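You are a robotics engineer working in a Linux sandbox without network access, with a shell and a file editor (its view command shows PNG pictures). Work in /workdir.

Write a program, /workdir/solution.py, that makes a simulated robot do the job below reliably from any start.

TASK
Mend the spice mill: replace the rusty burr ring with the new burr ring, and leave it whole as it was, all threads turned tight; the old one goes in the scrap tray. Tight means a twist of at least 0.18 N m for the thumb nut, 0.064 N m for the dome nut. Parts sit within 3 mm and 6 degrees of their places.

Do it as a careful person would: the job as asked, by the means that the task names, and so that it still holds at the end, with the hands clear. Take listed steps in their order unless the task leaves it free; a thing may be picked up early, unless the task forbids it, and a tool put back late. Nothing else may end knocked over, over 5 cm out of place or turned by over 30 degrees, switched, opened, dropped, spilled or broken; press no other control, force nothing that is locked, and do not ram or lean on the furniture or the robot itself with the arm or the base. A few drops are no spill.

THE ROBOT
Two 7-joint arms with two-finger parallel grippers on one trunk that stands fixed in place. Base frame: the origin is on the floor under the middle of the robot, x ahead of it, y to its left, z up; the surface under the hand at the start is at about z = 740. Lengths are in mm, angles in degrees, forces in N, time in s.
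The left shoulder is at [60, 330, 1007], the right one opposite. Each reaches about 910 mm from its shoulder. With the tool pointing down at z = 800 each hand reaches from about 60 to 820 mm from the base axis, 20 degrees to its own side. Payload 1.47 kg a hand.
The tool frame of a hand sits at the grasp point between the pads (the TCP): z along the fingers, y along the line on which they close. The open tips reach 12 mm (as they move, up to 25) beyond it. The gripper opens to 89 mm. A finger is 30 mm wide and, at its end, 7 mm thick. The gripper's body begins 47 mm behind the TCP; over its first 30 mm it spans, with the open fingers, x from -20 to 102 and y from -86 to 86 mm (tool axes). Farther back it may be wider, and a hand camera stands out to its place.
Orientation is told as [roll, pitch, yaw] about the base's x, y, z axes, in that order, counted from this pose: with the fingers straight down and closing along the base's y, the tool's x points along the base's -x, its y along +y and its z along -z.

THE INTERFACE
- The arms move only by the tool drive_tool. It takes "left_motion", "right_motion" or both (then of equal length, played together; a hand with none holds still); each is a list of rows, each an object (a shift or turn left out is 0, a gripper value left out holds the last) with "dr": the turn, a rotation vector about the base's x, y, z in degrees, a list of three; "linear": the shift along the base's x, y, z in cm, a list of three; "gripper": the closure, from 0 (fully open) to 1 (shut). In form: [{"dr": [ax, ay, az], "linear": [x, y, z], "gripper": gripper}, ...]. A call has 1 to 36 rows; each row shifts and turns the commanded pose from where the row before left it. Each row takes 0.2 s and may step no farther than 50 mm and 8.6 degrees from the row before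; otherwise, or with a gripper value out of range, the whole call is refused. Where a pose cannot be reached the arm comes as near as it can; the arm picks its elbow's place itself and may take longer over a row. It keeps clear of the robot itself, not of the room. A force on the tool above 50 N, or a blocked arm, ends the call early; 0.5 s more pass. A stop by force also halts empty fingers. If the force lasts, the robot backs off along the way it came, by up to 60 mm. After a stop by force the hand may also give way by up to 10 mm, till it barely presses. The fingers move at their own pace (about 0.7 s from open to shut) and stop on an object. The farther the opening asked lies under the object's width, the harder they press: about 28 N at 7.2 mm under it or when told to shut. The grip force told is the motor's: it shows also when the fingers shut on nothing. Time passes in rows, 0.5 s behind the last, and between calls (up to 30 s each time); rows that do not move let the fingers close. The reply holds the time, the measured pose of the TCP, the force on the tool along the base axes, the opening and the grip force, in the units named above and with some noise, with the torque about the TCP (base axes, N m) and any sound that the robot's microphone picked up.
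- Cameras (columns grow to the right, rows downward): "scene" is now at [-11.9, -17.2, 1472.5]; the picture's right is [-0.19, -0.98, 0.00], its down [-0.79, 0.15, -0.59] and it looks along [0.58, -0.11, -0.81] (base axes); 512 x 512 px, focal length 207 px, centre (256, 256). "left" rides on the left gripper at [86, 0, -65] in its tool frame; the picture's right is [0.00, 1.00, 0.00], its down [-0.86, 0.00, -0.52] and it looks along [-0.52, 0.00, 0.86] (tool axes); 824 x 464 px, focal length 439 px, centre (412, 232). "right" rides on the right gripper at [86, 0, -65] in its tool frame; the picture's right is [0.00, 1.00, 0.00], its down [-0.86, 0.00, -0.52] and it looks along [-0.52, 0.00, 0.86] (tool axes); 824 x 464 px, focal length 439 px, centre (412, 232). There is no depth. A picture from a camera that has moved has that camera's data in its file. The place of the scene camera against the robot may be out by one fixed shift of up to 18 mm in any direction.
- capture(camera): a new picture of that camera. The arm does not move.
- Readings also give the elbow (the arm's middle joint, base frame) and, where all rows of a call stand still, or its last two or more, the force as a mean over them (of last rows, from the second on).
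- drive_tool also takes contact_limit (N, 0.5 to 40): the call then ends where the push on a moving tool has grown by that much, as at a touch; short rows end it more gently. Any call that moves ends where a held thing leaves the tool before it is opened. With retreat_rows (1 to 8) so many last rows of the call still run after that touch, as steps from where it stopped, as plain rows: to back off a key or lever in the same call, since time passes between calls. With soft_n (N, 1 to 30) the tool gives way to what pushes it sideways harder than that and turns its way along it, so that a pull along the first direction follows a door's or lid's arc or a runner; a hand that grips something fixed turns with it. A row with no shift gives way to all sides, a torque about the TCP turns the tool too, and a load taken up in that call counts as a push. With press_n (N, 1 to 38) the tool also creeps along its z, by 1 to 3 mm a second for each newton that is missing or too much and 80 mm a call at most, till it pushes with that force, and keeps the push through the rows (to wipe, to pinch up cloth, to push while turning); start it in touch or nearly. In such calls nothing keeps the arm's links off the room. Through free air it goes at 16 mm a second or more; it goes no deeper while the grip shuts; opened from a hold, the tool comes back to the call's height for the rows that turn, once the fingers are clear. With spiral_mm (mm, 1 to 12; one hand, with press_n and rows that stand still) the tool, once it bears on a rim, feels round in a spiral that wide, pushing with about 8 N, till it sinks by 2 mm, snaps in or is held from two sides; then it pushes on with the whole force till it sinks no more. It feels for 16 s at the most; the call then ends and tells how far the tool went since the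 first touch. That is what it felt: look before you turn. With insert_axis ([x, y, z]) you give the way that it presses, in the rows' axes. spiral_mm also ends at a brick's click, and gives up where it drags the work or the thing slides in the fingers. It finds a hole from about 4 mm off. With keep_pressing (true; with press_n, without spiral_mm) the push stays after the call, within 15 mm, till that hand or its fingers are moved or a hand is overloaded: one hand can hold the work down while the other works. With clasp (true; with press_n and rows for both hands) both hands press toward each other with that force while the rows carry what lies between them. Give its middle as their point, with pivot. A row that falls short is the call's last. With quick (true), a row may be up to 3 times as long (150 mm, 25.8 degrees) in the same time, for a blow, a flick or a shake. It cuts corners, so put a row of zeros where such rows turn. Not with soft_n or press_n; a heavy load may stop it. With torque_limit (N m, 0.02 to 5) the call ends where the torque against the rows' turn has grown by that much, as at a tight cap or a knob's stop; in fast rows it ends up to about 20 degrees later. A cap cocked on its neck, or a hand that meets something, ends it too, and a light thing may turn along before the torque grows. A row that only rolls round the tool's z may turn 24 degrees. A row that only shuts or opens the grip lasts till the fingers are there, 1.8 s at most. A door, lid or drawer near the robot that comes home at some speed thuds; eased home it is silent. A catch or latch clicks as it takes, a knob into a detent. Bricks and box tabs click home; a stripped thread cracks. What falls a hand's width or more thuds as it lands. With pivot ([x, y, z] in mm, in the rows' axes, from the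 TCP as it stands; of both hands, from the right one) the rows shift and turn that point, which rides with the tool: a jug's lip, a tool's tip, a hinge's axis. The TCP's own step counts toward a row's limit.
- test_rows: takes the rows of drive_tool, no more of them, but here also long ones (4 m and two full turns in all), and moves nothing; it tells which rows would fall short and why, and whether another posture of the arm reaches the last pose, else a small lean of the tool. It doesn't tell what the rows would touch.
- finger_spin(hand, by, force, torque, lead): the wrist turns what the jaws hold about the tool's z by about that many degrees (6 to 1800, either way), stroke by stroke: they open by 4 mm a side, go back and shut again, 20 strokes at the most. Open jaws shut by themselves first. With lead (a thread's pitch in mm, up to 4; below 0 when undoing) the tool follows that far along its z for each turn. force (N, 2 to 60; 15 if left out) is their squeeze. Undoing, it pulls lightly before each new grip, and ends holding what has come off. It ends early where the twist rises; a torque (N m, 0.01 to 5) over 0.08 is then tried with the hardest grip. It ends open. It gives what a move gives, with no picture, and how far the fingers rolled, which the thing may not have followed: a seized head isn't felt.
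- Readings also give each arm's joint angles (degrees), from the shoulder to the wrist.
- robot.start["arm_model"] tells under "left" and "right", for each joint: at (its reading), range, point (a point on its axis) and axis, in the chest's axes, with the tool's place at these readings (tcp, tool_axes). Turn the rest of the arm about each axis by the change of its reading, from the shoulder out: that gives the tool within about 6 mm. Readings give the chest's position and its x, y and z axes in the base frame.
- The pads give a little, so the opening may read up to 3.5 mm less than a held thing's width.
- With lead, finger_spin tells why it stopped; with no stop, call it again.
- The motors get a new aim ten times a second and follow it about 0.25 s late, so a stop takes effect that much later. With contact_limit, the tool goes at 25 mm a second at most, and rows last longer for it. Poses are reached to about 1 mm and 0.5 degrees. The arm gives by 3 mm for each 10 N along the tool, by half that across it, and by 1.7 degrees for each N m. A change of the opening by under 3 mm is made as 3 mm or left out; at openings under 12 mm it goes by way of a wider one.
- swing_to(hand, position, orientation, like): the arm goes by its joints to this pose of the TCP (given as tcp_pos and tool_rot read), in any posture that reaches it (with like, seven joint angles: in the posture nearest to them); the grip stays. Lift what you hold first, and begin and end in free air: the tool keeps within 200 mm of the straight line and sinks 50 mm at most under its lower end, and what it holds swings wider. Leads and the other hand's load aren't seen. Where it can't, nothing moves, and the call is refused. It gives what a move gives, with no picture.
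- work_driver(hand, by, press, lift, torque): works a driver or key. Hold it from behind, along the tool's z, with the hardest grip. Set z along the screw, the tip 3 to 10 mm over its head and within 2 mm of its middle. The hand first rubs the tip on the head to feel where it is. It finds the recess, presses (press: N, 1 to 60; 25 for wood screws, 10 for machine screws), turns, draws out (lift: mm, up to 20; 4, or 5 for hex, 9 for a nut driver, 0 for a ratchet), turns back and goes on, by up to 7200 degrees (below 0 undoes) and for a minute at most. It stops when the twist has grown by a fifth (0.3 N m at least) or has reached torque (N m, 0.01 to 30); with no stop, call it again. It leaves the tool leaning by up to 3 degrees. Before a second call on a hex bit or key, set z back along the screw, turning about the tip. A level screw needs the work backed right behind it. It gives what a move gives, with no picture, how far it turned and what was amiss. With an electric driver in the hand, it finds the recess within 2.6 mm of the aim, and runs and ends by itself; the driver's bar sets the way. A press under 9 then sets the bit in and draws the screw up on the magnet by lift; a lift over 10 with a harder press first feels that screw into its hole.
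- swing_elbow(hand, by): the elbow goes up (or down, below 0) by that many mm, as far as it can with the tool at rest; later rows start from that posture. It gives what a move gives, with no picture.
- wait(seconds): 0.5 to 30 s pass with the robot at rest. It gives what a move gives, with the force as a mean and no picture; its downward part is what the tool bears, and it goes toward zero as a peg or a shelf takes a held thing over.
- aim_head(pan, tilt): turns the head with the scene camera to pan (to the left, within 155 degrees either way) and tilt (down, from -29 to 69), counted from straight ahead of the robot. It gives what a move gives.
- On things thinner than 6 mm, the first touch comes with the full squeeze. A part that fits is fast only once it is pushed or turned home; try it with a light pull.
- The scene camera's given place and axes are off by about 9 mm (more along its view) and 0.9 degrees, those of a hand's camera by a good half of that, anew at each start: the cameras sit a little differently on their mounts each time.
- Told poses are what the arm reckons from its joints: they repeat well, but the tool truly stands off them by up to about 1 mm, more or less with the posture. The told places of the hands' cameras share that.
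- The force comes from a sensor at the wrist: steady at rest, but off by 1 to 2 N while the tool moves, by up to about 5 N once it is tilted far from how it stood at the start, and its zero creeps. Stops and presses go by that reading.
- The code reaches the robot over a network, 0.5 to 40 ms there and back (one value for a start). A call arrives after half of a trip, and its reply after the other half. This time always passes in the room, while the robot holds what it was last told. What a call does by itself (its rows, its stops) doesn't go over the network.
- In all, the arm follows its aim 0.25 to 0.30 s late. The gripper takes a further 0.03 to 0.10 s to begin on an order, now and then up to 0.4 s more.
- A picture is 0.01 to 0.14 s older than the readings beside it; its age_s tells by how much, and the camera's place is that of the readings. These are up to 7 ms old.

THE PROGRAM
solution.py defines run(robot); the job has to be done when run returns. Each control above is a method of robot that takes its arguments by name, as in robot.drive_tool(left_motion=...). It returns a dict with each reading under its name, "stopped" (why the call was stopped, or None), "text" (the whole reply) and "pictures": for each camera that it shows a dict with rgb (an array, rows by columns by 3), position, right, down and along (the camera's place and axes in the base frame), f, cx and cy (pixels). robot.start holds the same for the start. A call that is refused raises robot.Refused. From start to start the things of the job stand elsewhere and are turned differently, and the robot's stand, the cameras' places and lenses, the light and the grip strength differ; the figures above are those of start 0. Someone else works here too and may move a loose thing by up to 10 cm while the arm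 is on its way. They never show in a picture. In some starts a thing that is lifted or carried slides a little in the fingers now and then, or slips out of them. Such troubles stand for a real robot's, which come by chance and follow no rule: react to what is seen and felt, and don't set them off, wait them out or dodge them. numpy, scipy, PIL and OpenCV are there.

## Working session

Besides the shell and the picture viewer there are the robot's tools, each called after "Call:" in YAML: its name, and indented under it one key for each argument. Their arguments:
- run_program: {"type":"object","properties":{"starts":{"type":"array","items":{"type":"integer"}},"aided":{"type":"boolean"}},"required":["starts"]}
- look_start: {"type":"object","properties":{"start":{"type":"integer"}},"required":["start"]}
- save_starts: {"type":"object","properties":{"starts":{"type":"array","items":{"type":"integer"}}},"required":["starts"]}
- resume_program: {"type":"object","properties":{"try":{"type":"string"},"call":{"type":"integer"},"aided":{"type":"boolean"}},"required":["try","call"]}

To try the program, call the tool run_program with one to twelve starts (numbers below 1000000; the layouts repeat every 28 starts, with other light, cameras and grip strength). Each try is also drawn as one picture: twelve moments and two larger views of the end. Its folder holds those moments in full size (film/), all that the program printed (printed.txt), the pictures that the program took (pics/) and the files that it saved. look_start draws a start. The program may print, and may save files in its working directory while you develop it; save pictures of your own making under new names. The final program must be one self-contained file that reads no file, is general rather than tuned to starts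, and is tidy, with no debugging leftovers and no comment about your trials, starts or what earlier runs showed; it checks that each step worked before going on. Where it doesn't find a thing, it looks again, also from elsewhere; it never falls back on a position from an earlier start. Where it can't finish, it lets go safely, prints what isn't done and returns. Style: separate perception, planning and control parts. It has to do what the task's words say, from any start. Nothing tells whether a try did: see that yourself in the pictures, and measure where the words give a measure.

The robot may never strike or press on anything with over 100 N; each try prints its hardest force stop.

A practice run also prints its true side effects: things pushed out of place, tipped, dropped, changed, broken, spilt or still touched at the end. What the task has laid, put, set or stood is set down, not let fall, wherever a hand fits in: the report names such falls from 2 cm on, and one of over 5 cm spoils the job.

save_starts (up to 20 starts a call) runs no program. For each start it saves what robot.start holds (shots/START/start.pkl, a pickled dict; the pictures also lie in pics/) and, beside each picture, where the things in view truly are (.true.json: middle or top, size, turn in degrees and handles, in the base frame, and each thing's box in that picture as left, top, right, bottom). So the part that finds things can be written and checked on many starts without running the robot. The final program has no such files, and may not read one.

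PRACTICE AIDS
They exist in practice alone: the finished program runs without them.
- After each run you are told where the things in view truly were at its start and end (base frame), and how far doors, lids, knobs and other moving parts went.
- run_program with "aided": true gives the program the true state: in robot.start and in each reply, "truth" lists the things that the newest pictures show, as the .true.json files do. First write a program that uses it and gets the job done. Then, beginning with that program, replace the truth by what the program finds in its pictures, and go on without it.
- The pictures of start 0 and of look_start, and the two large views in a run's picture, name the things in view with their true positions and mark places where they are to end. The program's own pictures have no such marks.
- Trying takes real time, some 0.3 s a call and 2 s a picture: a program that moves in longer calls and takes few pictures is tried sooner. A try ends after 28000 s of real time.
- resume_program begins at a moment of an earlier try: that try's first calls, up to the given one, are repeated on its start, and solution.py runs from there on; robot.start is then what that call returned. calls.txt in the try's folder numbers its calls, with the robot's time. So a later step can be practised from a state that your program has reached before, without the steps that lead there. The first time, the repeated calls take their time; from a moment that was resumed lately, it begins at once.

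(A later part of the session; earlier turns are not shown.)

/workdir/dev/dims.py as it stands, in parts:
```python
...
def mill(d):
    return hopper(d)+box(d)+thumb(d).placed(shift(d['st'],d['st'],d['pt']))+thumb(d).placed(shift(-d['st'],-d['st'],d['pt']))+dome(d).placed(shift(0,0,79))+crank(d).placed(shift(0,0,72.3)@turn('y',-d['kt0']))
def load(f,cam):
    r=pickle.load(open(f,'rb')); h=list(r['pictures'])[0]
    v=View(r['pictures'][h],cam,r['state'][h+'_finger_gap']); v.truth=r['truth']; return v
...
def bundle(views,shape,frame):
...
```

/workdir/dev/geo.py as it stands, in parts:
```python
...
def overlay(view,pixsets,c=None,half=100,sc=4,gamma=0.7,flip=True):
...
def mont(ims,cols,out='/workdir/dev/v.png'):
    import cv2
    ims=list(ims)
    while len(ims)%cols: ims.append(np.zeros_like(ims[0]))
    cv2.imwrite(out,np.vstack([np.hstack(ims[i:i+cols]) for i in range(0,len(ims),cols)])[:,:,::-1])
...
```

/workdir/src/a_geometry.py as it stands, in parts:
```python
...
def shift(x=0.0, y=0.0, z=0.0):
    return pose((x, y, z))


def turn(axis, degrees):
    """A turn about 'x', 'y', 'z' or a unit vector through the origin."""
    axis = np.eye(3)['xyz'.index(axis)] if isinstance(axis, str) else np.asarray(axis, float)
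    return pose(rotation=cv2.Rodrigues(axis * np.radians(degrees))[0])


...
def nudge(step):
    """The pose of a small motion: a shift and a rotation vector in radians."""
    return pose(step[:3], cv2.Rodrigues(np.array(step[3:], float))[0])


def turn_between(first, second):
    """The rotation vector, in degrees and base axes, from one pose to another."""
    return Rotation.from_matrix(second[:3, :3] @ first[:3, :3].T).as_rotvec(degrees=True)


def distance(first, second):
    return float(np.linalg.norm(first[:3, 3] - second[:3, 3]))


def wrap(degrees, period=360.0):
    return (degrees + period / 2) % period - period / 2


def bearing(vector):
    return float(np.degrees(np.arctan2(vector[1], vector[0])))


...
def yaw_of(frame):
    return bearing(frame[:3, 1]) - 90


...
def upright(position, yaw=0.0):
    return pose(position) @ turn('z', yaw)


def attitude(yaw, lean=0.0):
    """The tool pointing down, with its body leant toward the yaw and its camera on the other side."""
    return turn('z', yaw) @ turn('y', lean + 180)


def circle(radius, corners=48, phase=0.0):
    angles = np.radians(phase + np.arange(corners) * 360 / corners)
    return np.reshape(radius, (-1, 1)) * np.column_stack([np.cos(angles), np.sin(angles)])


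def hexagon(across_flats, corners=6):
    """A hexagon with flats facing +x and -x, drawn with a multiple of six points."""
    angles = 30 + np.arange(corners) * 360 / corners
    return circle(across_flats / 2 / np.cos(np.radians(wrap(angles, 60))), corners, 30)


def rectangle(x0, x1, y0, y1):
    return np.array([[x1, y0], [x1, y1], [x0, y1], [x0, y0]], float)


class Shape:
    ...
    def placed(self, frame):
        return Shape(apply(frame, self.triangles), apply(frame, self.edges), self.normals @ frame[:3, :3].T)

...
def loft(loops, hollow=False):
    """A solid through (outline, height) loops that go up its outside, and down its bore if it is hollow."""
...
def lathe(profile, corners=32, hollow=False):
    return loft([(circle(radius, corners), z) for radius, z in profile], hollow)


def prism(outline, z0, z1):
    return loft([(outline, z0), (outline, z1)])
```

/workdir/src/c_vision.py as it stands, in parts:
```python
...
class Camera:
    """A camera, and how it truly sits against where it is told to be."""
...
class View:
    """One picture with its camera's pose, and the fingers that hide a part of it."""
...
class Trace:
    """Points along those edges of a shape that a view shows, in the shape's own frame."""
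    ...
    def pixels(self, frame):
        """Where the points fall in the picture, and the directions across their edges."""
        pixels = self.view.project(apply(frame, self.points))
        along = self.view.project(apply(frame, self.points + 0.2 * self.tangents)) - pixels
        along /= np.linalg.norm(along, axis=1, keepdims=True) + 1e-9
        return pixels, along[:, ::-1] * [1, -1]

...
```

View /workdir/dev/v.png

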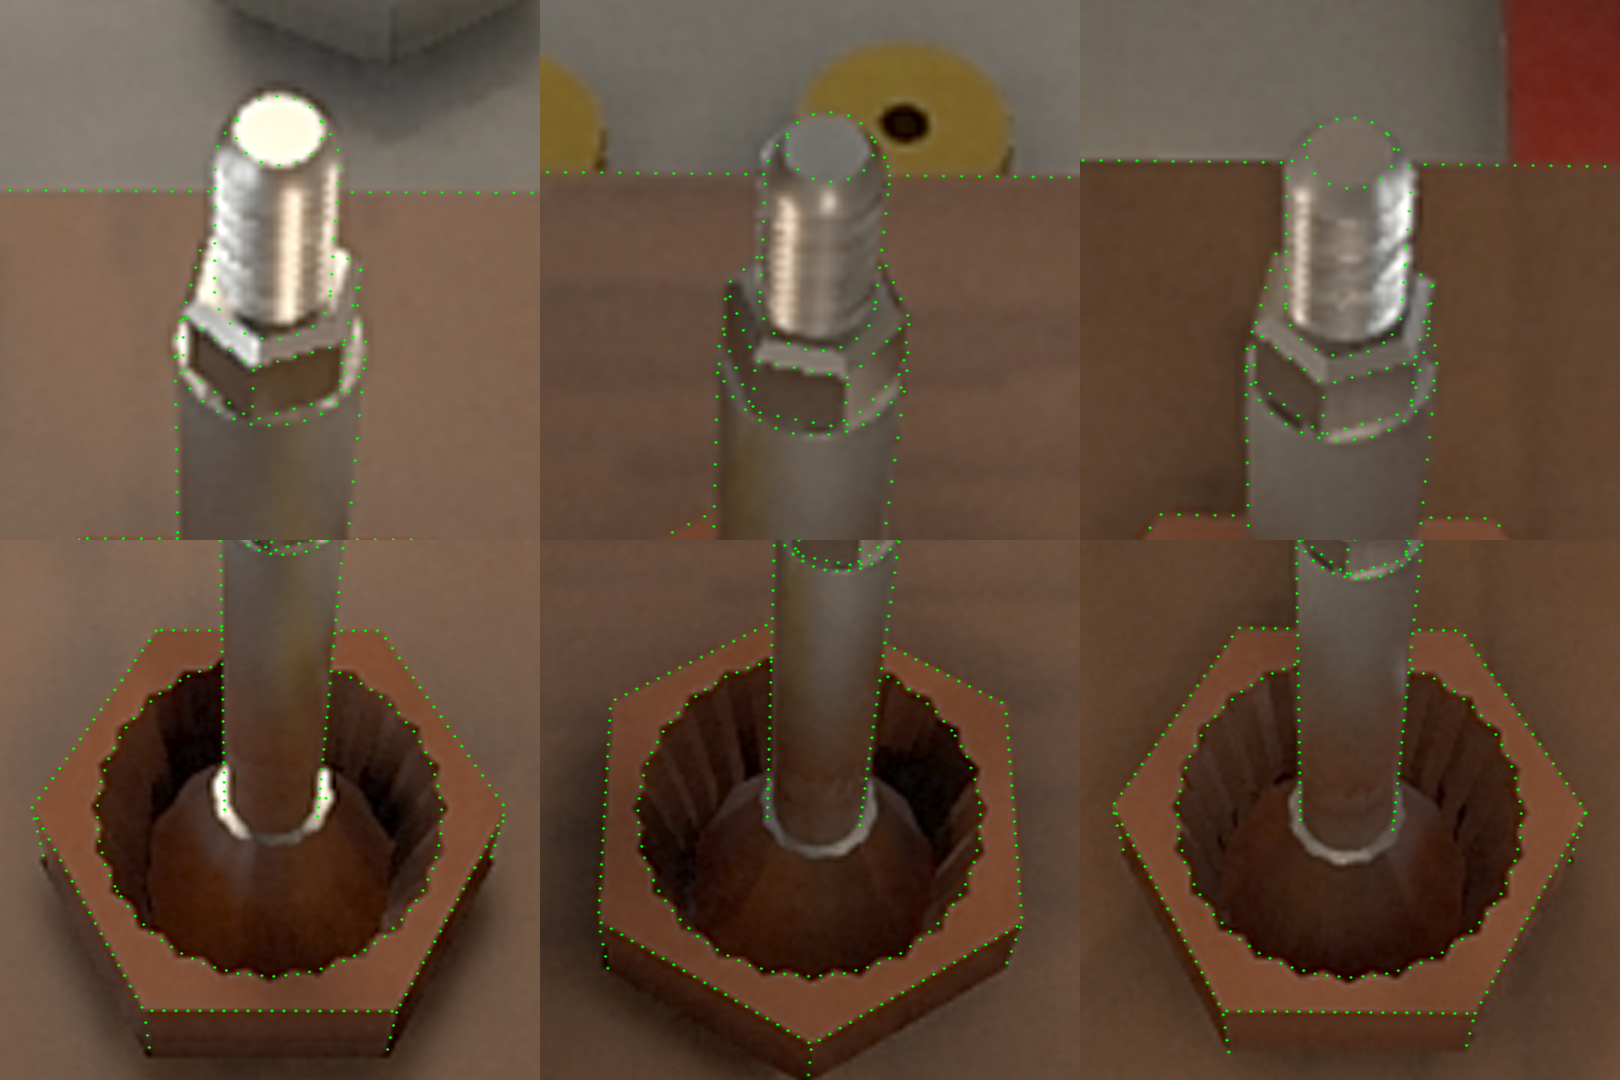

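```bash
cd /workdir/dev; cat > f4.py <<'E'
from dimfit import *
cam=Camera(); cam.error=pickle.load(open('cams0.pkl','rb'))['left']; R='/workdir/runs/'
def fingers(gap):
    tip=np.interp(gap,[0,14,25,36,49,67,89],[24.3,25.4,25.1,24.5,23.2,19.4,12.2])
    s=None
    for side in (1,-1):
        def rect(x,i,o): 
            y=sorted([side*(gap/2+i),side*(gap/2+o)]); return rectangle(-x,x,*y)
        f=loft([(rect(15,0,15),tip-55),(rect(15,0,12),tip-19.1),(rect(15,0,7),tip-19),(rect(15,0,7),tip)])
        s=f if s is None else s+f
    return s
ims=[]
for f in ('008_start0/f','012_start0/b2','011_start0/r0'):
    r=pickle.load(open(R+f+'.pkl','rb')); gap=r['state']['left_finger_gap']; v=View(r['pictures']['left'],cam); print(gap)
    ims.append(overlay(v,[Trace(v,fingers(gap),v.tool).pixels(v.tool)[0]],c=(412,330),half=400,sc=2)[500:1050])
mont(ims,1)
def rr(a,b,r):
    return np.concatenate([circle(r,16)[np.arange(4*k,4*k+5)%16]+[sx*(a-r),sy*(b-r)] for k,(sx,sy) in enumerate(((1,1),(-1,1),(-1,-1),(1,-1)))])
def tray(d): return loft([(rr(d['a0'],d['b0'],d['r']),0),(rr(d['a'],d['b'],d['r']),d['h']),(rr(d['a']-d['t'],d['b']-d['t'],d['r']-d['t']),d['h']),(rr(d['a1'],d['b1'],d['r']-d['t']),4)])
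d=dict(a=60,b=50,a0=58,b0=48,a1=55,b1=45,r=12,h=26,t=3)
items=[]
for st,n in ((17,'left2'),(17,'left3'),(17,'left4'),(1,'left3'),(1,'left4'),(22,'left3'),(22,'left4'),(1,'right2'),(22,'right3')):
    h=n[:-1]; c=Camera(); vs=[load(f'{R}014_start{st}/{h}{i}.pkl',c) for i in range(7)]
    m=[t for v in vs for t in v.truth if t['name']=='hopper'][0]['centre']; bundle(vs,mill(D),shift(m[0],m[1],822))
    v=vs[int(n[-1])]; t=[t for t in v.truth if t['name']=='scrap tray' and 'centre' in t][0]
    items.append([v,tray,upright([*t['centre'][:2],740],t['yaw'])])
    if len(items)==5: break
mont([overlay(v,[Trace(v,tray(d),F).pixels(F)[0]],half=135,sc=2) for v,b,F in items if len(Trace(v,tray(d),F))],3,'v2.png')
E
python3 f4.py
```

```text
23.7
44.0
88.3
```

View /workdir/dev/v.png

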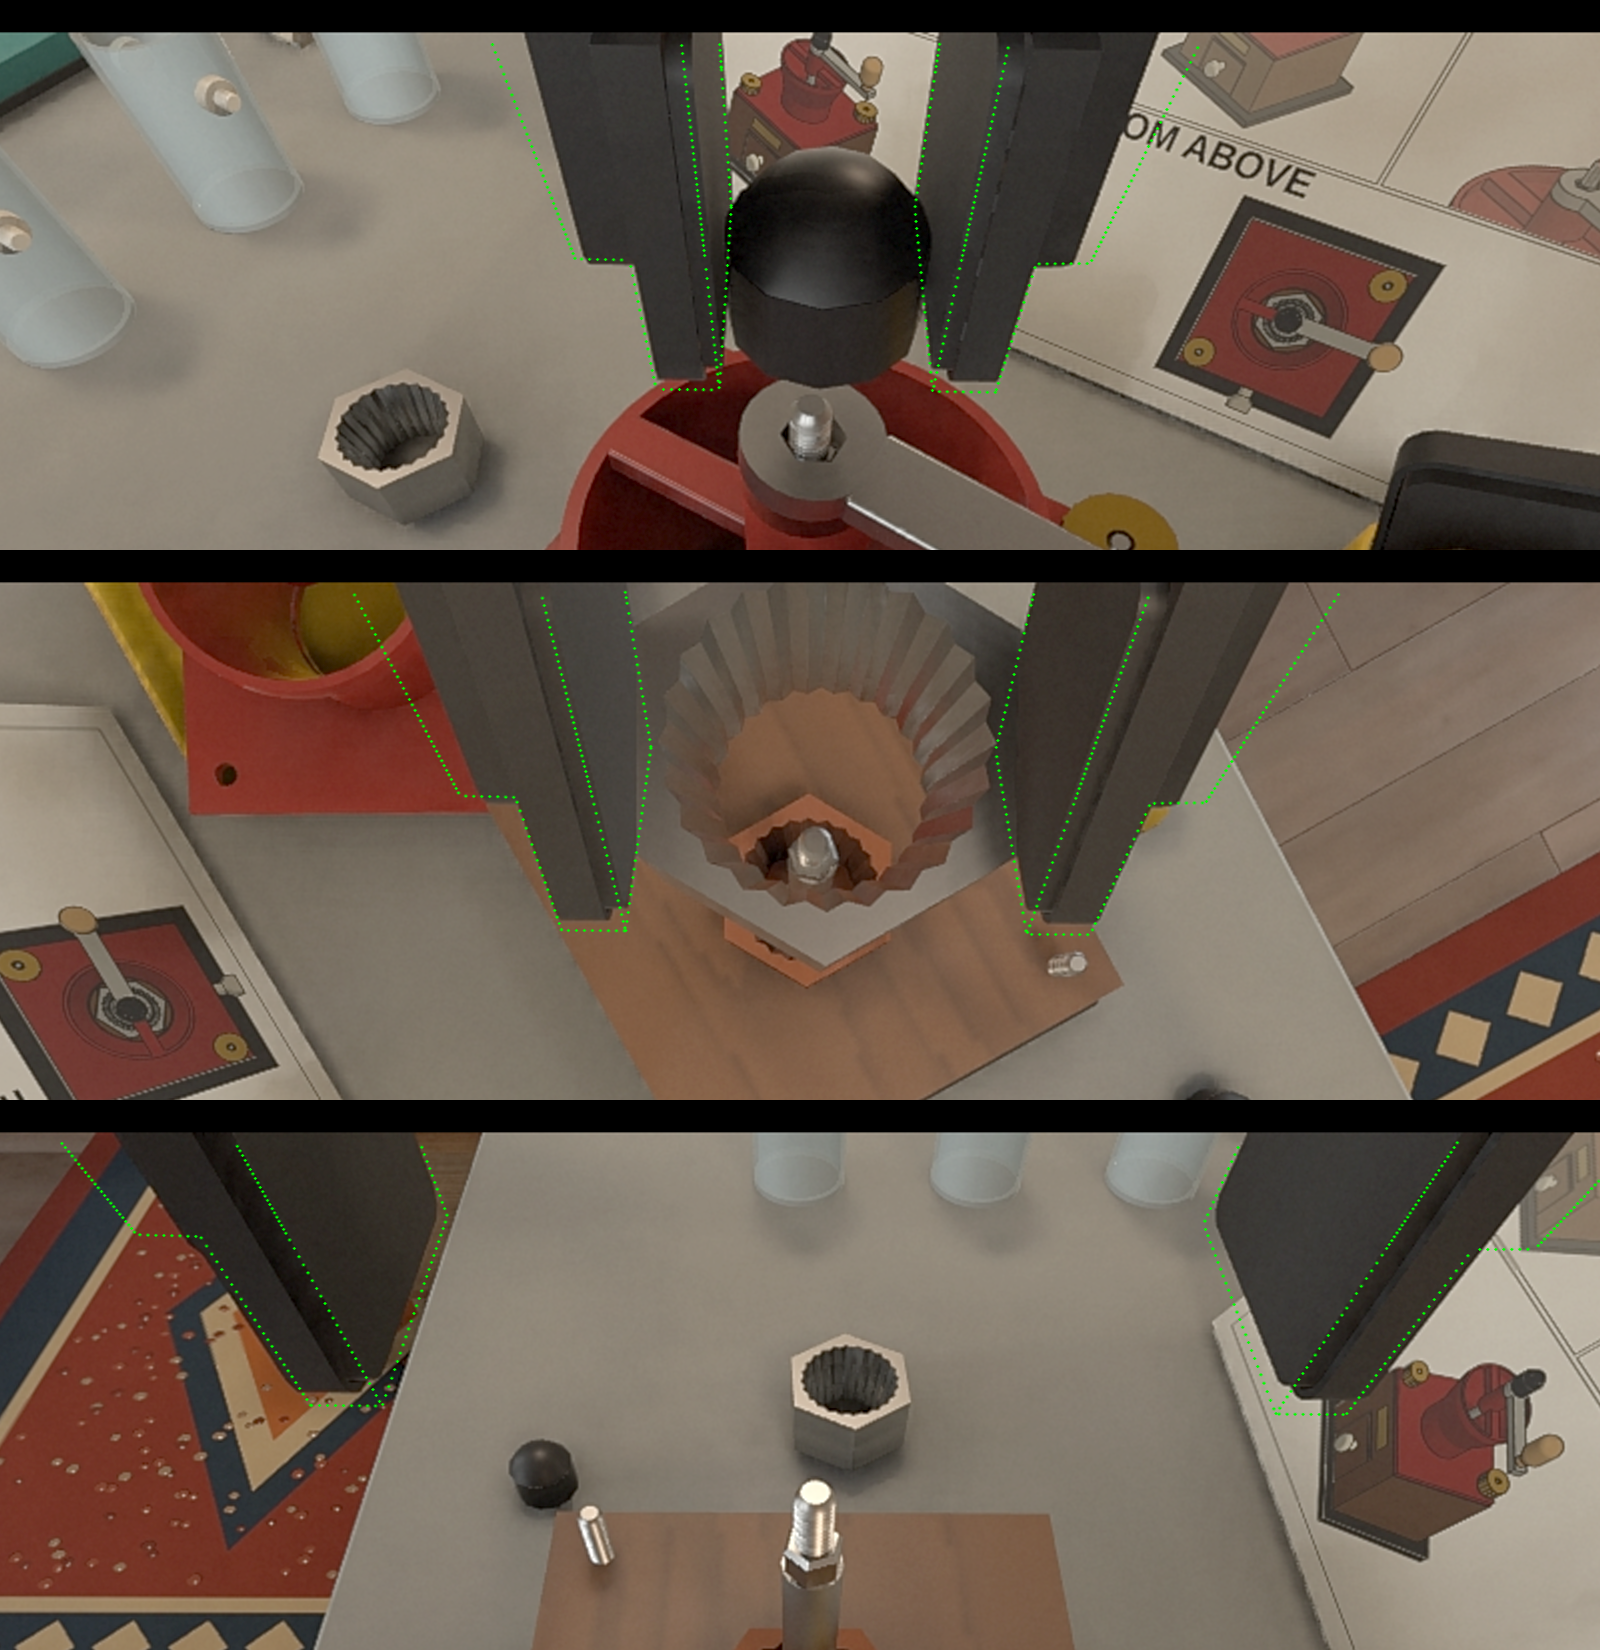

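View /workdir/dev/v2.png

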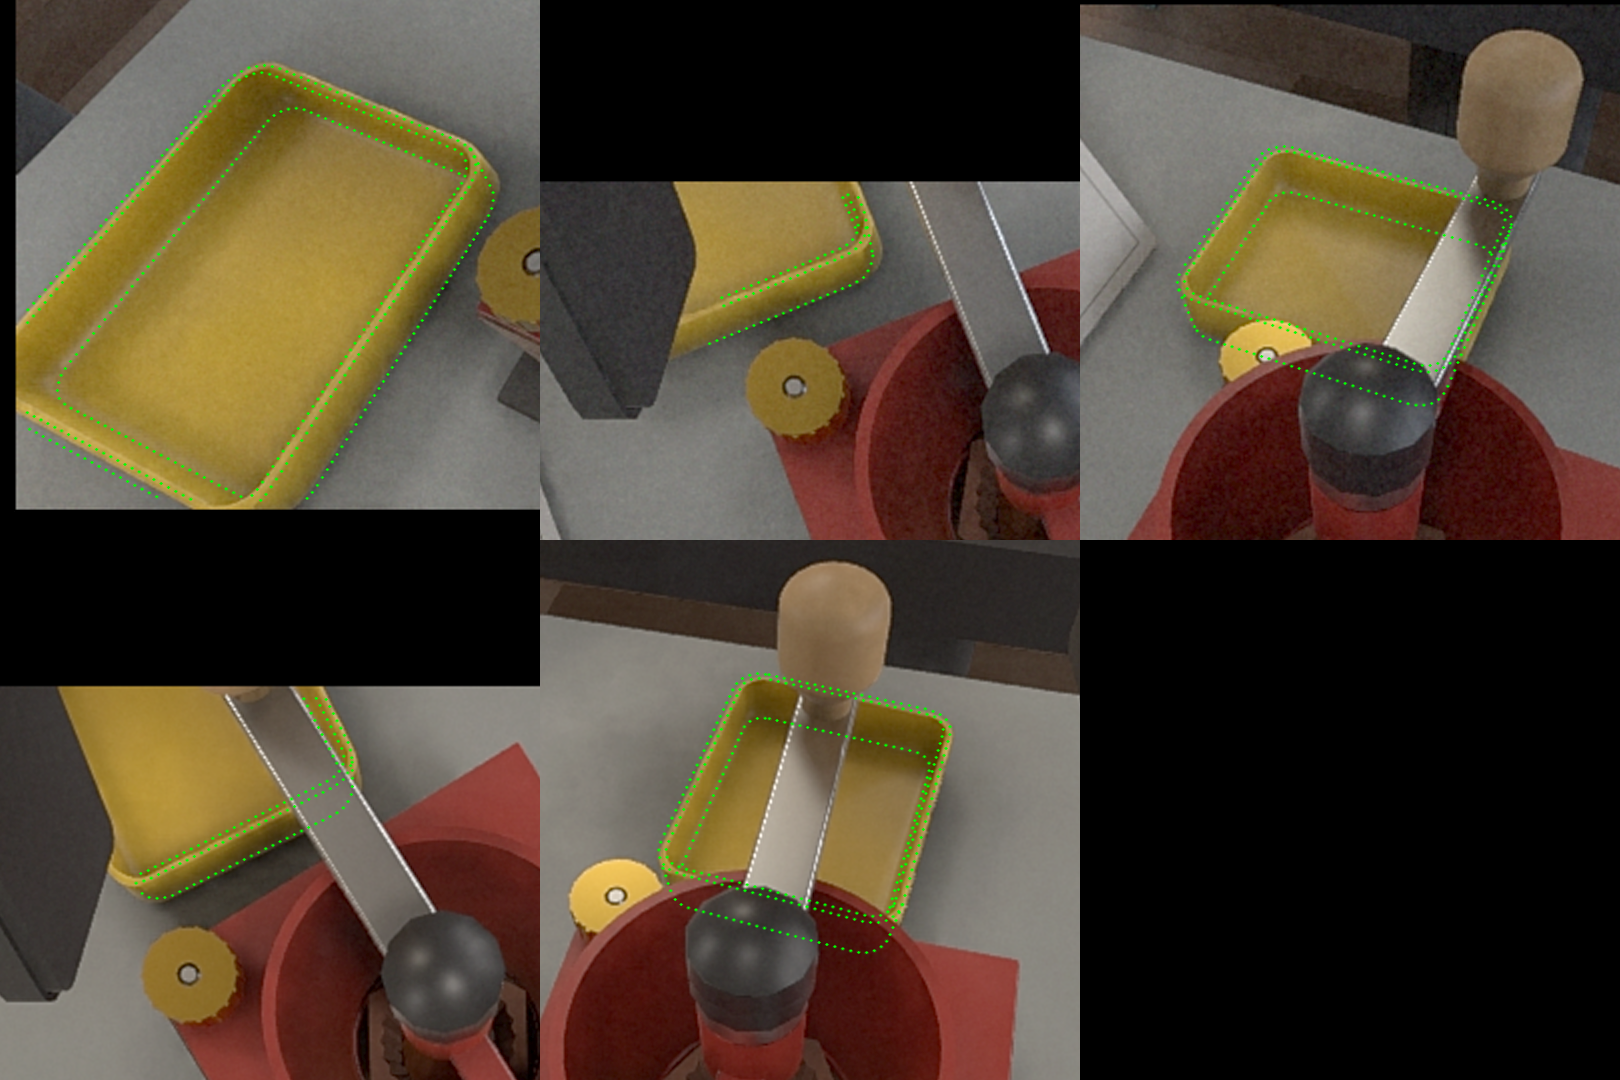

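```bash
cd /workdir; cat > src/b_things.py <<'E'


# ======================================================================================
# The things of the job. The mill's frame lies on its axis, in the top of the wooden box;
# a part's frame lies on its axis, in its underside.
# ======================================================================================

BOX_HEIGHT = 82.0
STUDS = ((52.0, 52.0), (-52.0, -52.0))
STUD_HEIGHT = 18.0
PLATE = 4.0
BOSS_TOP = 72.0
HUB_HEIGHT = 7.0
SHANK_TOP = 77.3
SPINDLE_TOP = 90.5
SOCKET_DEPTH = 12.0
RING_HEIGHT = 26.0
KNOB = np.array([-80.0, 0.0, 26.0])
TRAY_FLOOR = 4.0


def dome_profile(radius, z0, z1):
    return [(radius * np.cos(a), z0 + (z1 - z0) * np.sin(a)) for a in np.radians([0, 20, 40, 60, 80])]


def rounded_rectangle(x, y, radius):
    arc = circle(radius, 16)
    return np.concatenate([arc[np.arange(4 * k, 4 * k + 5) % 16] + corner
                           for k, corner in enumerate(np.roll(rectangle(radius - x, x - radius, radius - y,
                                                                        y - radius), -1, 0))])


def box_shape():
    shape = prism(rectangle(-80, 80, -80, 80), -BOX_HEIGHT, 8 - BOX_HEIGHT)
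    shape += prism(rectangle(-66, 66, -66, 66), 8 - BOX_HEIGHT, 0)
    for stud in STUDS:
        shape += STUD.placed(shift(*stud))
    return shape


def hopper_shape():
    shape = prism(rectangle(-65, 65, -65, 65), 0, PLATE)
    for stud in STUDS:
        shape += lathe([(4, PLATE - 0.1), (4, PLATE + 0.05)], 16).placed(shift(*stud))
    shape += lathe([(30.5, PLATE), (30.5, 23.5), (43, 50), (43, 56), (39.8, 56), (28, 23.5), (28, PLATE)], 40, True)
    shape += prism(rectangle(-40, 40, -5.1, 5.1), 51, 55.9)
    return shape + lathe([(11, 48), (11, BOSS_TOP), (5.6, BOSS_TOP), (5.6, 48)], 24, True)


def crank_shape():
    hub, hole = circle(11, 24, 30), hexagon(9, 24)
    shape = loft([(hub, 0), (hub, HUB_HEIGHT), (hole, HUB_HEIGHT), (hole, 0)], True)
    shape += prism(rectangle(-89, -8, -7.1, 7.1), 0.8, 6.2)
    return shape + lathe([(5.8, 6.2), (5.8, 11), (12, 18.5)] + dome_profile(12, 33, 39.8), 24).placed(shift(KNOB[0]))


def spindle_shape():
    shank = hexagon(8.2, 24)
    cone, shaft, thread, tip = (circle(radius, 24, 30) for radius in (14.5, 5, 3, 2.1))
    return loft([(cone, -SOCKET_DEPTH), (shaft, 9), (shaft, 72.3), (shank, 72.3), (shank, SHANK_TOP),
                 (thread, SHANK_TOP), (thread, SPINDLE_TOP - 2), (tip, SPINDLE_TOP)])


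def tip_depth(gap):
    """How far the fingertips reach beyond the TCP at this opening."""
    return float(np.interp(gap, [0, 14, 25, 36, 49, 67, 89], [24.3, 25.4, 25.1, 24.5, 23.2, 19.4, 12.2]))


def finger_shape(gap):
    """Both fingers in the tool's frame, a little larger than they are."""
    tip, inner = tip_depth(gap), gap / 2 - 0.8
    finger = loft([(rectangle(-16, 16, inner, inner + 20), tip - 60), (rectangle(-16, 16, inner, inner + 14), tip - 18),
                   (rectangle(-16, 16, inner, inner + 9), tip - 17), (rectangle(-16, 16, inner, inner + 9), tip + 0.5)])
    return finger + finger.placed(turn('z', 180))


STUD = lathe([(3, 0), (3, STUD_HEIGHT - 1.2), (2.2, STUD_HEIGHT)], 16)
BOX = box_shape()
HOPPER = hopper_shape()
CRANK = crank_shape()
SPINDLE = spindle_shape()
THUMB_NUT = lathe([(6.3, 0), (6.3, 4), (13.2, 4), (13.2, 14), (3.25, 14), (3.25, 0)], 32, True)
DOME_NUT = lathe([(12, 0)] + dome_profile(12, 12, 20), 24)
RING = loft([(hexagon(44, 36), 0), (hexagon(44, 36), RING_HEIGHT), (circle(18.5, 36, 30), RING_HEIGHT),
             (circle(16, 36, 30), 0)], True)
TRAY = loft([(rounded_rectangle(60, 50, 12), 0), (rounded_rectangle(60, 50, 12), 25),
             (rounded_rectangle(57, 47, 9), 25), (rounded_rectangle(57, 47, 9), TRAY_FLOOR)])
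E
cat > dev/mech.py <<'E'
import pickle,builtins
LOG=open('log.txt','w')
np.set_printoptions(suppress=True,precision=2,linewidth=200)
def log(*a): print(*a,file=LOG,flush=True)
def vec(T): return np.r_[T[:3,3],yaw_of(T)].round(1)
class Rig:
    def __init__(s,robot):
        s.robot=robot; s.readings=dict(robot.start); s.n=0
        s.hands={h:Hand(s,h) for h in ('left','right')}
    def call(s,name,**k):
        r=getattr(s.robot,name)(**k); s.readings.update(r); s.n+=1
        e=[l for l in r['text'].split('\n') if not l.startswith(('left_','right_','chest','head','time','left joints','right joints'))]
        if e and name!='capture': log('   !',s.n,e)
        return r
    def tr(s,*names):
        o=[t for t in s.readings['truth'] if 'centre' in t and any(n in t['name'] for n in names)]
        for t in o: log('      ',t['name'],t['centre'],'yaw',t['yaw'],'tilt',t['tilt'],t['foot_top_z'])
        return o
class Hand:
    def __init__(s,rig,side):
        s.rig,s.side=rig,side; s.aim=s.pose
        s.shoulder=np.array(rig.readings['chest position'])+rig.readings['arm_model'][side]['point'][0]
    def get(s,k): return np.array(s.rig.readings[f'{s.side}_{k}'],float)
    @property
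    def pose(s): return pose(s.get('tcp_pos'),Rotation.from_euler('xyz',s.get('tool_rot'),degrees=True).as_matrix())@turn('y',180)
    def log(s,t=''): log(s.rig.n,t,s.side,'t',s.rig.readings['time'],s.get('tcp_pos'),s.get('tool_rot'),'F',s.get('contact_force'),'T',s.get('torque'),'gap',s.get('finger_gap'),s.get('grip_force'),'elb',s.get('elbow')[2],'j67',s.get('joint angles')[5:])
    def drive(s,rows,**k):
        for i in range(0,len(rows),36):
            r=s.rig.call('drive_tool',**{s.side+'_motion':rows[i:i+36]},**k)
            if r['stopped']: break
        for row in rows:
            s.aim=pose(s.aim[:3,3]+10*np.array(row.get('linear',[0,0,0])),Rotation.from_rotvec(row.get('dr',[0,0,0]),degrees=True).as_matrix()@s.aim[:3,:3])
        m=s.pose
        if r['stopped'] or 'press_n' in k or distance(m,s.aim)>1.0: s.aim[:3,3]=m[:3,3]
        if r['stopped'] or np.linalg.norm(turn_between(m,s.aim))>.5: s.aim[:3,:3]=m[:3,:3]
        return r['stopped']
    def rows(s,a,b,step):
        dy=wrap(yaw_of(b)-yaw_of(a))
        if abs(dy)>40:
            est=180+s.get('joint angles')[6]*(1 if s.side=='left' else -1)
            az0,az1=(bearing(x[:3,3]-s.shoulder) for x in (a,b))
            dy=az1+(yaw_of(b)-az1)%360-az0-est-wrap(yaw_of(a)-az0-est)
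        rest=turn_between(turn('z',-yaw_of(a))@a,turn('z',-yaw_of(b))@b)
        n=int(np.ceil(max(1,distance(a,b)/step,np.hypot(dy,np.linalg.norm(rest))/8)))
        P=[turn('z',yaw_of(a)+dy*t)@nudge([0,0,0,*np.radians(rest*t)])@turn('z',-yaw_of(a))@a for t in np.linspace(0,1,n+1)]
        return [{'linear':((b[:3,3]-a[:3,3])/n/10).tolist(),'dr':turn_between(p,q).tolist()} for p,q in zip(P,P[1:])]
    def move(s,*goals,step=35,gap=None,still=0,**k):
        rows=[];a=s.aim
        for b in goals: rows+=s.rows(a,b,step); a=b
        if gap is not None: rows[0]['gripper']=1-gap/88.8
        st=s.drive(rows+[{}]*still,**k); s.log('move'); return st
    def by(s,dz,**k): return s.move(shift(0,0,dz)@s.aim,**k)
    def grip(s,gap): s.drive([{'gripper':1-gap/88.8}]); s.log('grip')
    def snap(s,name):
        s.drive([{}]); r=dict(s.rig.call('capture',camera=s.side)); r['state']={k:v for k,v in s.rig.readings.items() if k not in('pictures','arm_model')}
        pickle.dump(r,open(name+'.pkl','wb'))
    def roll(s,deg,step=22):
        n=int(np.ceil(abs(deg)/step)); ax=-s.aim[:3,2]; return [{'dr':(ax*deg/n).tolist()}]*n
def at(p,yaw,lean=0,off=(0,0,0)): return pose(p)@attitude(yaw,lean)@pose(-np.array(off,float))
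def zat(T,z): T=T.copy(); T[2,3]=z; return T
def travel(h,goal,z,**k): h.move(zat(h.aim,max(z,h.aim[2,3])),zat(goal,max(z,goal[2,3])),goal,**k)
def G(g): return {'gripper':1-g/88.8}
def unscrew(h,rig,span,dia,name):
    turns=0
    for more in (5.9,.5,.5,.5,.5,1):
        n=int(round(more*360/span)); one=[G(dia-9)]+h.roll(span)+[{},G(dia+9)]+h.roll(-span)+[{'linear':[0,0,span/3600]}]
        per=36//len(one)
        for i in range(0,n,per): h.drive(one*min(per,n-i))
        turns+=n*span/360; h.grip(dia-9); z=h.aim.copy(); st=h.by(9,step=1.5,contact_limit=2.5 if 'dome' in name else 4); log('turns',turns); rig.tr(name,'spindle')
        if not st and ('thumb' in name or turns>6.6): return
        h.move(z,step=3); h.grip(dia+9)
def screw(h,rig,span,dia,name,target,other=None):
    z0=h.aim[2,3]
    for i in range(int(9*360/span)):
        h.drive([G(dia-4)]); st=h.drive(h.roll(-span,15),torque_limit=0.08); h.log('stroke %d'%i)
        if i%4==0 or st: rig.tr(name)
        y=yaw_of(h.aim)
        if i==0 and not st: y0=y+span
        if st and i*span>3*360:
            h.grip(dia-12)
            for k in range(14):
                T=[]
                for j in range(3): h.drive([{},{}]); T.append(float(h.get('torque')[2]))
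                log('tq',round(yaw_of(h.pose),1),T,other.get('mean force') if other else '',other.get('torque') if other else '');rig.tr(name,*(['spindle','crank'] if other else []))
                if np.mean(T)>target: break
                h.drive(h.roll(-2.5))
            return
        h.drive([G(dia+9)]+h.roll((y0-y)%360 if st else span)+[{'linear':[0,0,-span/3600]}])
def setdown(h,goal,z,opening):
    travel(h,shift(0,0,8)@goal,z,step=25); h.by(-14,step=1.2,contact_limit=3); p=h.aim.copy(); h.grip(opening); h.by(70); return p
def pickup(h,goal,z,opening,closed,name):
    travel(h,shift(0,0,40)@goal,z,gap=opening); h.snap(name+'_table'); h.move(shift(0,0,8)@goal); h.move(goal,step=3,contact_limit=5); h.grip(closed)
def insert(h,rig,goal,above,z,name,names,limit=4,**sp):
    travel(h,shift(0,0,above+6)@goal,z,step=25); h.snap(name+'_over'); rig.tr(*names)
    st=h.by(-above-9,step=1.2,contact_limit=limit); rig.tr(*names); log('left to go',h.pose[2,3]-goal[2,3])
    if h.pose[2,3]-goal[2,3]>sp.pop('ok',2):
        h.snap(name+'_stuck'); h.drive([{}]*3,press_n=8,spiral_mm=3,insert_axis=[0,0,-1]); h.log('spiral'); rig.tr(*names); log('left to go',h.pose[2,3]-goal[2,3])
    h.snap(name+'_in')
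def run(robot):
    rig=Rig(robot); a,b=rig.hands['left'],rig.hands['right']
    m=np.array(rig.tr('hopper')[0]['centre']); m[2]=0
    tray=rig.tr('scrap tray')[0]
    b.move(at([330,-330,1100],0))
    az=bearing(m-a.shoulder)
    for i,(y,l,z) in enumerate([(45,0,985),(135,0,975),(150,30,980),(225,0,975),(300,0,975)]): a.move(at(m+[0,0,z],az+y,l)); a.snap('cal%d'%i)
    def holder(zk=0):
        k=at(m+[-80,0,917+zk],20,-60,(0,0,13))
        b.move(k@shift(0,0,-70),gap=50); b.snap('knob%d'%rig.n); b.move(k,step=10,contact_limit=5); b.grip(18); rig.tr('crank','spindle')
    def unhold(): b.grip(50); b.move(b.aim@shift(0,0,-70)); b.move(at([m[0]-250,-250,1100],0))
    holder()
    log('== dome off'); a.move(at(m+[0,0,975],az+45),gap=34); a.move(at(m+[0,0,928],az+45),step=10)
    unscrew(a,rig,270,24,'dome'); a.by(18,step=3); a.snap('dome_off'); rig.tr('dome','spindle','crank')
    dz=a.pose[2,3]-rig.tr('dome')[0]['foot_top_z'][0]
    pd=setdown(a,at(m+[62,125,740+dz],270),985,36)
    log('== crank off'); cg=at(m+[-30,0,894+1+25.4-1.5],180)
    travel(a,shift(0,0,40)@cg,985,gap=28); a.snap('crank_pre'); a.move(cg,step=5,contact_limit=5); a.grip(5); rig.tr('crank','spindle'); unhold(); a.snap('crank_held')
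    a.by(30,step=2,contact_limit=10); a.snap('crank_off'); rig.tr('crank','spindle')
    pc=setdown(a,at(m+[-10,130,740+26.4],180),975,28); rig.tr('crank')
    pn=[]
    for i,(sx,y) in enumerate(((1,225),(-1,45))):
        log('== thumb off',i); p=m+[52*sx,52*sx,855]
        travel(a,at(p+[0,0,30],y-40),975,gap=35); a.snap('thumb_pre%d'%i); a.move(at(p,y-40),step=8)
        unscrew(a,rig,80,26,'thumb'); a.by(15,step=3); a.snap('thumb_off%d'%i)
        pn.append(setdown(a,at(m+[104+42*i,125,769],270),975,36))
    log('== hopper off'); hg=at(m+[0,0,903],180)
    travel(a,shift(0,0,45)@hg,975,gap=40); a.snap('hop_pre'); a.move(hg,step=8); a.grip(8); a.snap('hop_held'); a.by(100,step=4,contact_limit=15); a.snap('hop_off'); rig.tr('hopper','spindle','rusty')
    ph=setdown(a,at(m+[-180,105,903-82],180),1005,40); rig.tr('hopper')
    log('== ring out'); L=28; off=(-5,0,17); rg=at(m+[0,0,836],150,L,off)
    travel(a,shift(0,0,110)@rg,975,gap=58); a.snap('old_pre'); a.move(shift(0,0,12)@rg,step=12,contact_limit=5); a.snap('old_near'); a.move(rg,step=2,contact_limit=5); a.grip(34); a.snap('old_held')
    a.by(25,step=2,contact_limit=25); rig.tr('rusty','spindle'); a.by(90,step=6,contact_limit=10); a.snap('old_off'); rig.tr('rusty','spindle')
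    setdown(a,at([*tray['centre'][:2],744+26],150,L,off),985,56); a.snap('tray'); rig.tr('rusty','tray')
    travel(a,at(m+[0,0,950],150,L,off),985); a.snap('socket'); a.move(at(m+[0,0,950],150)); a.snap('socket2')
    log('== ring in'); n=rig.tr('new burr')[0]; y=n['yaw']+30; y=150+wrap(y-150,60)
    pickup(a,at([*n['centre'][:2],766],y,L,off),985,58,34,'new'); a.snap('new_held')
    travel(a,shift(0,0,115)@rg,985,step=25); a.snap('new_top'); a.move(shift(0,0,25)@rg,step=5,contact_limit=5)
    insert(a,rig,rg,12,0,'new',['new','spindle']); a.grip(58); a.move(shift(0,0,110)@rg,step=15); a.snap('new_done'); rig.tr('new','spindle')
    log('== hopper on'); pickup(a,ph,990,40,8,'hop'); travel(a,shift(0,0,100)@hg,1003,step=25); a.snap('hop_top'); rig.tr('hopper','spindle')
    a.move(shift(0,0,50)@hg,step=6,contact_limit=5); a.snap('hop_mid')
    insert(a,rig,hg,42,0,'hop',['hopper','spindle']); a.grip(40); a.by(50); a.snap('hop_done'); rig.tr('hopper','spindle','new')
    for i,(sx,y) in enumerate(((1,225),(-1,45))):
        log('== thumb on',i); p=m+[52*sx,52*sx,855]
        pickup(a,pn[i],975,36,17,'thumb%d'%i)
        insert(a,rig,at(p+[0,0,6],y+40),8,975,'thumb%d'%i,['thumb'],3,ok=4)
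        screw(a,rig,80,26,'thumb',0.26); a.grip(35); a.by(40); a.snap('thumb_done%d'%i)
    log('== crank on'); travel(a,at(m+[0,0,945],180),975); a.snap('shank'); sp=rig.tr('spindle')[0]; y=wrap(sp['yaw'],60)
    pickup(a,pc,975,28,5,'crank'); cg2=pose(m)@turn('z',y)@pose(-m)@cg
    insert(a,rig,shift(0,0,1.5)@cg2,19,975,'crank',['crank','spindle'],3)
    n=int(abs(y)/4)+1
    for i in range(n): a.move(pose(m)@turn('z',-y/n)@pose(-m)@a.aim)
    rig.tr('crank','spindle'); holder(3); a.grip(28); a.by(50); a.snap('crank_done'); rig.tr('crank','spindle')
    log('== dome on'); pickup(a,pd,985,36,15,'dome')
    insert(a,rig,at(m+[0,0,907+dz],az+315),8,985,'dome',['dome','spindle'],3,ok=4)
    screw(a,rig,270,24,'dome',0.12,b); a.grip(35); a.by(50); unhold(); a.snap('end'); rig.tr('')
E
cat src/a_geometry.py dev/mech.py > solution.py
```

```text
(no output)
```

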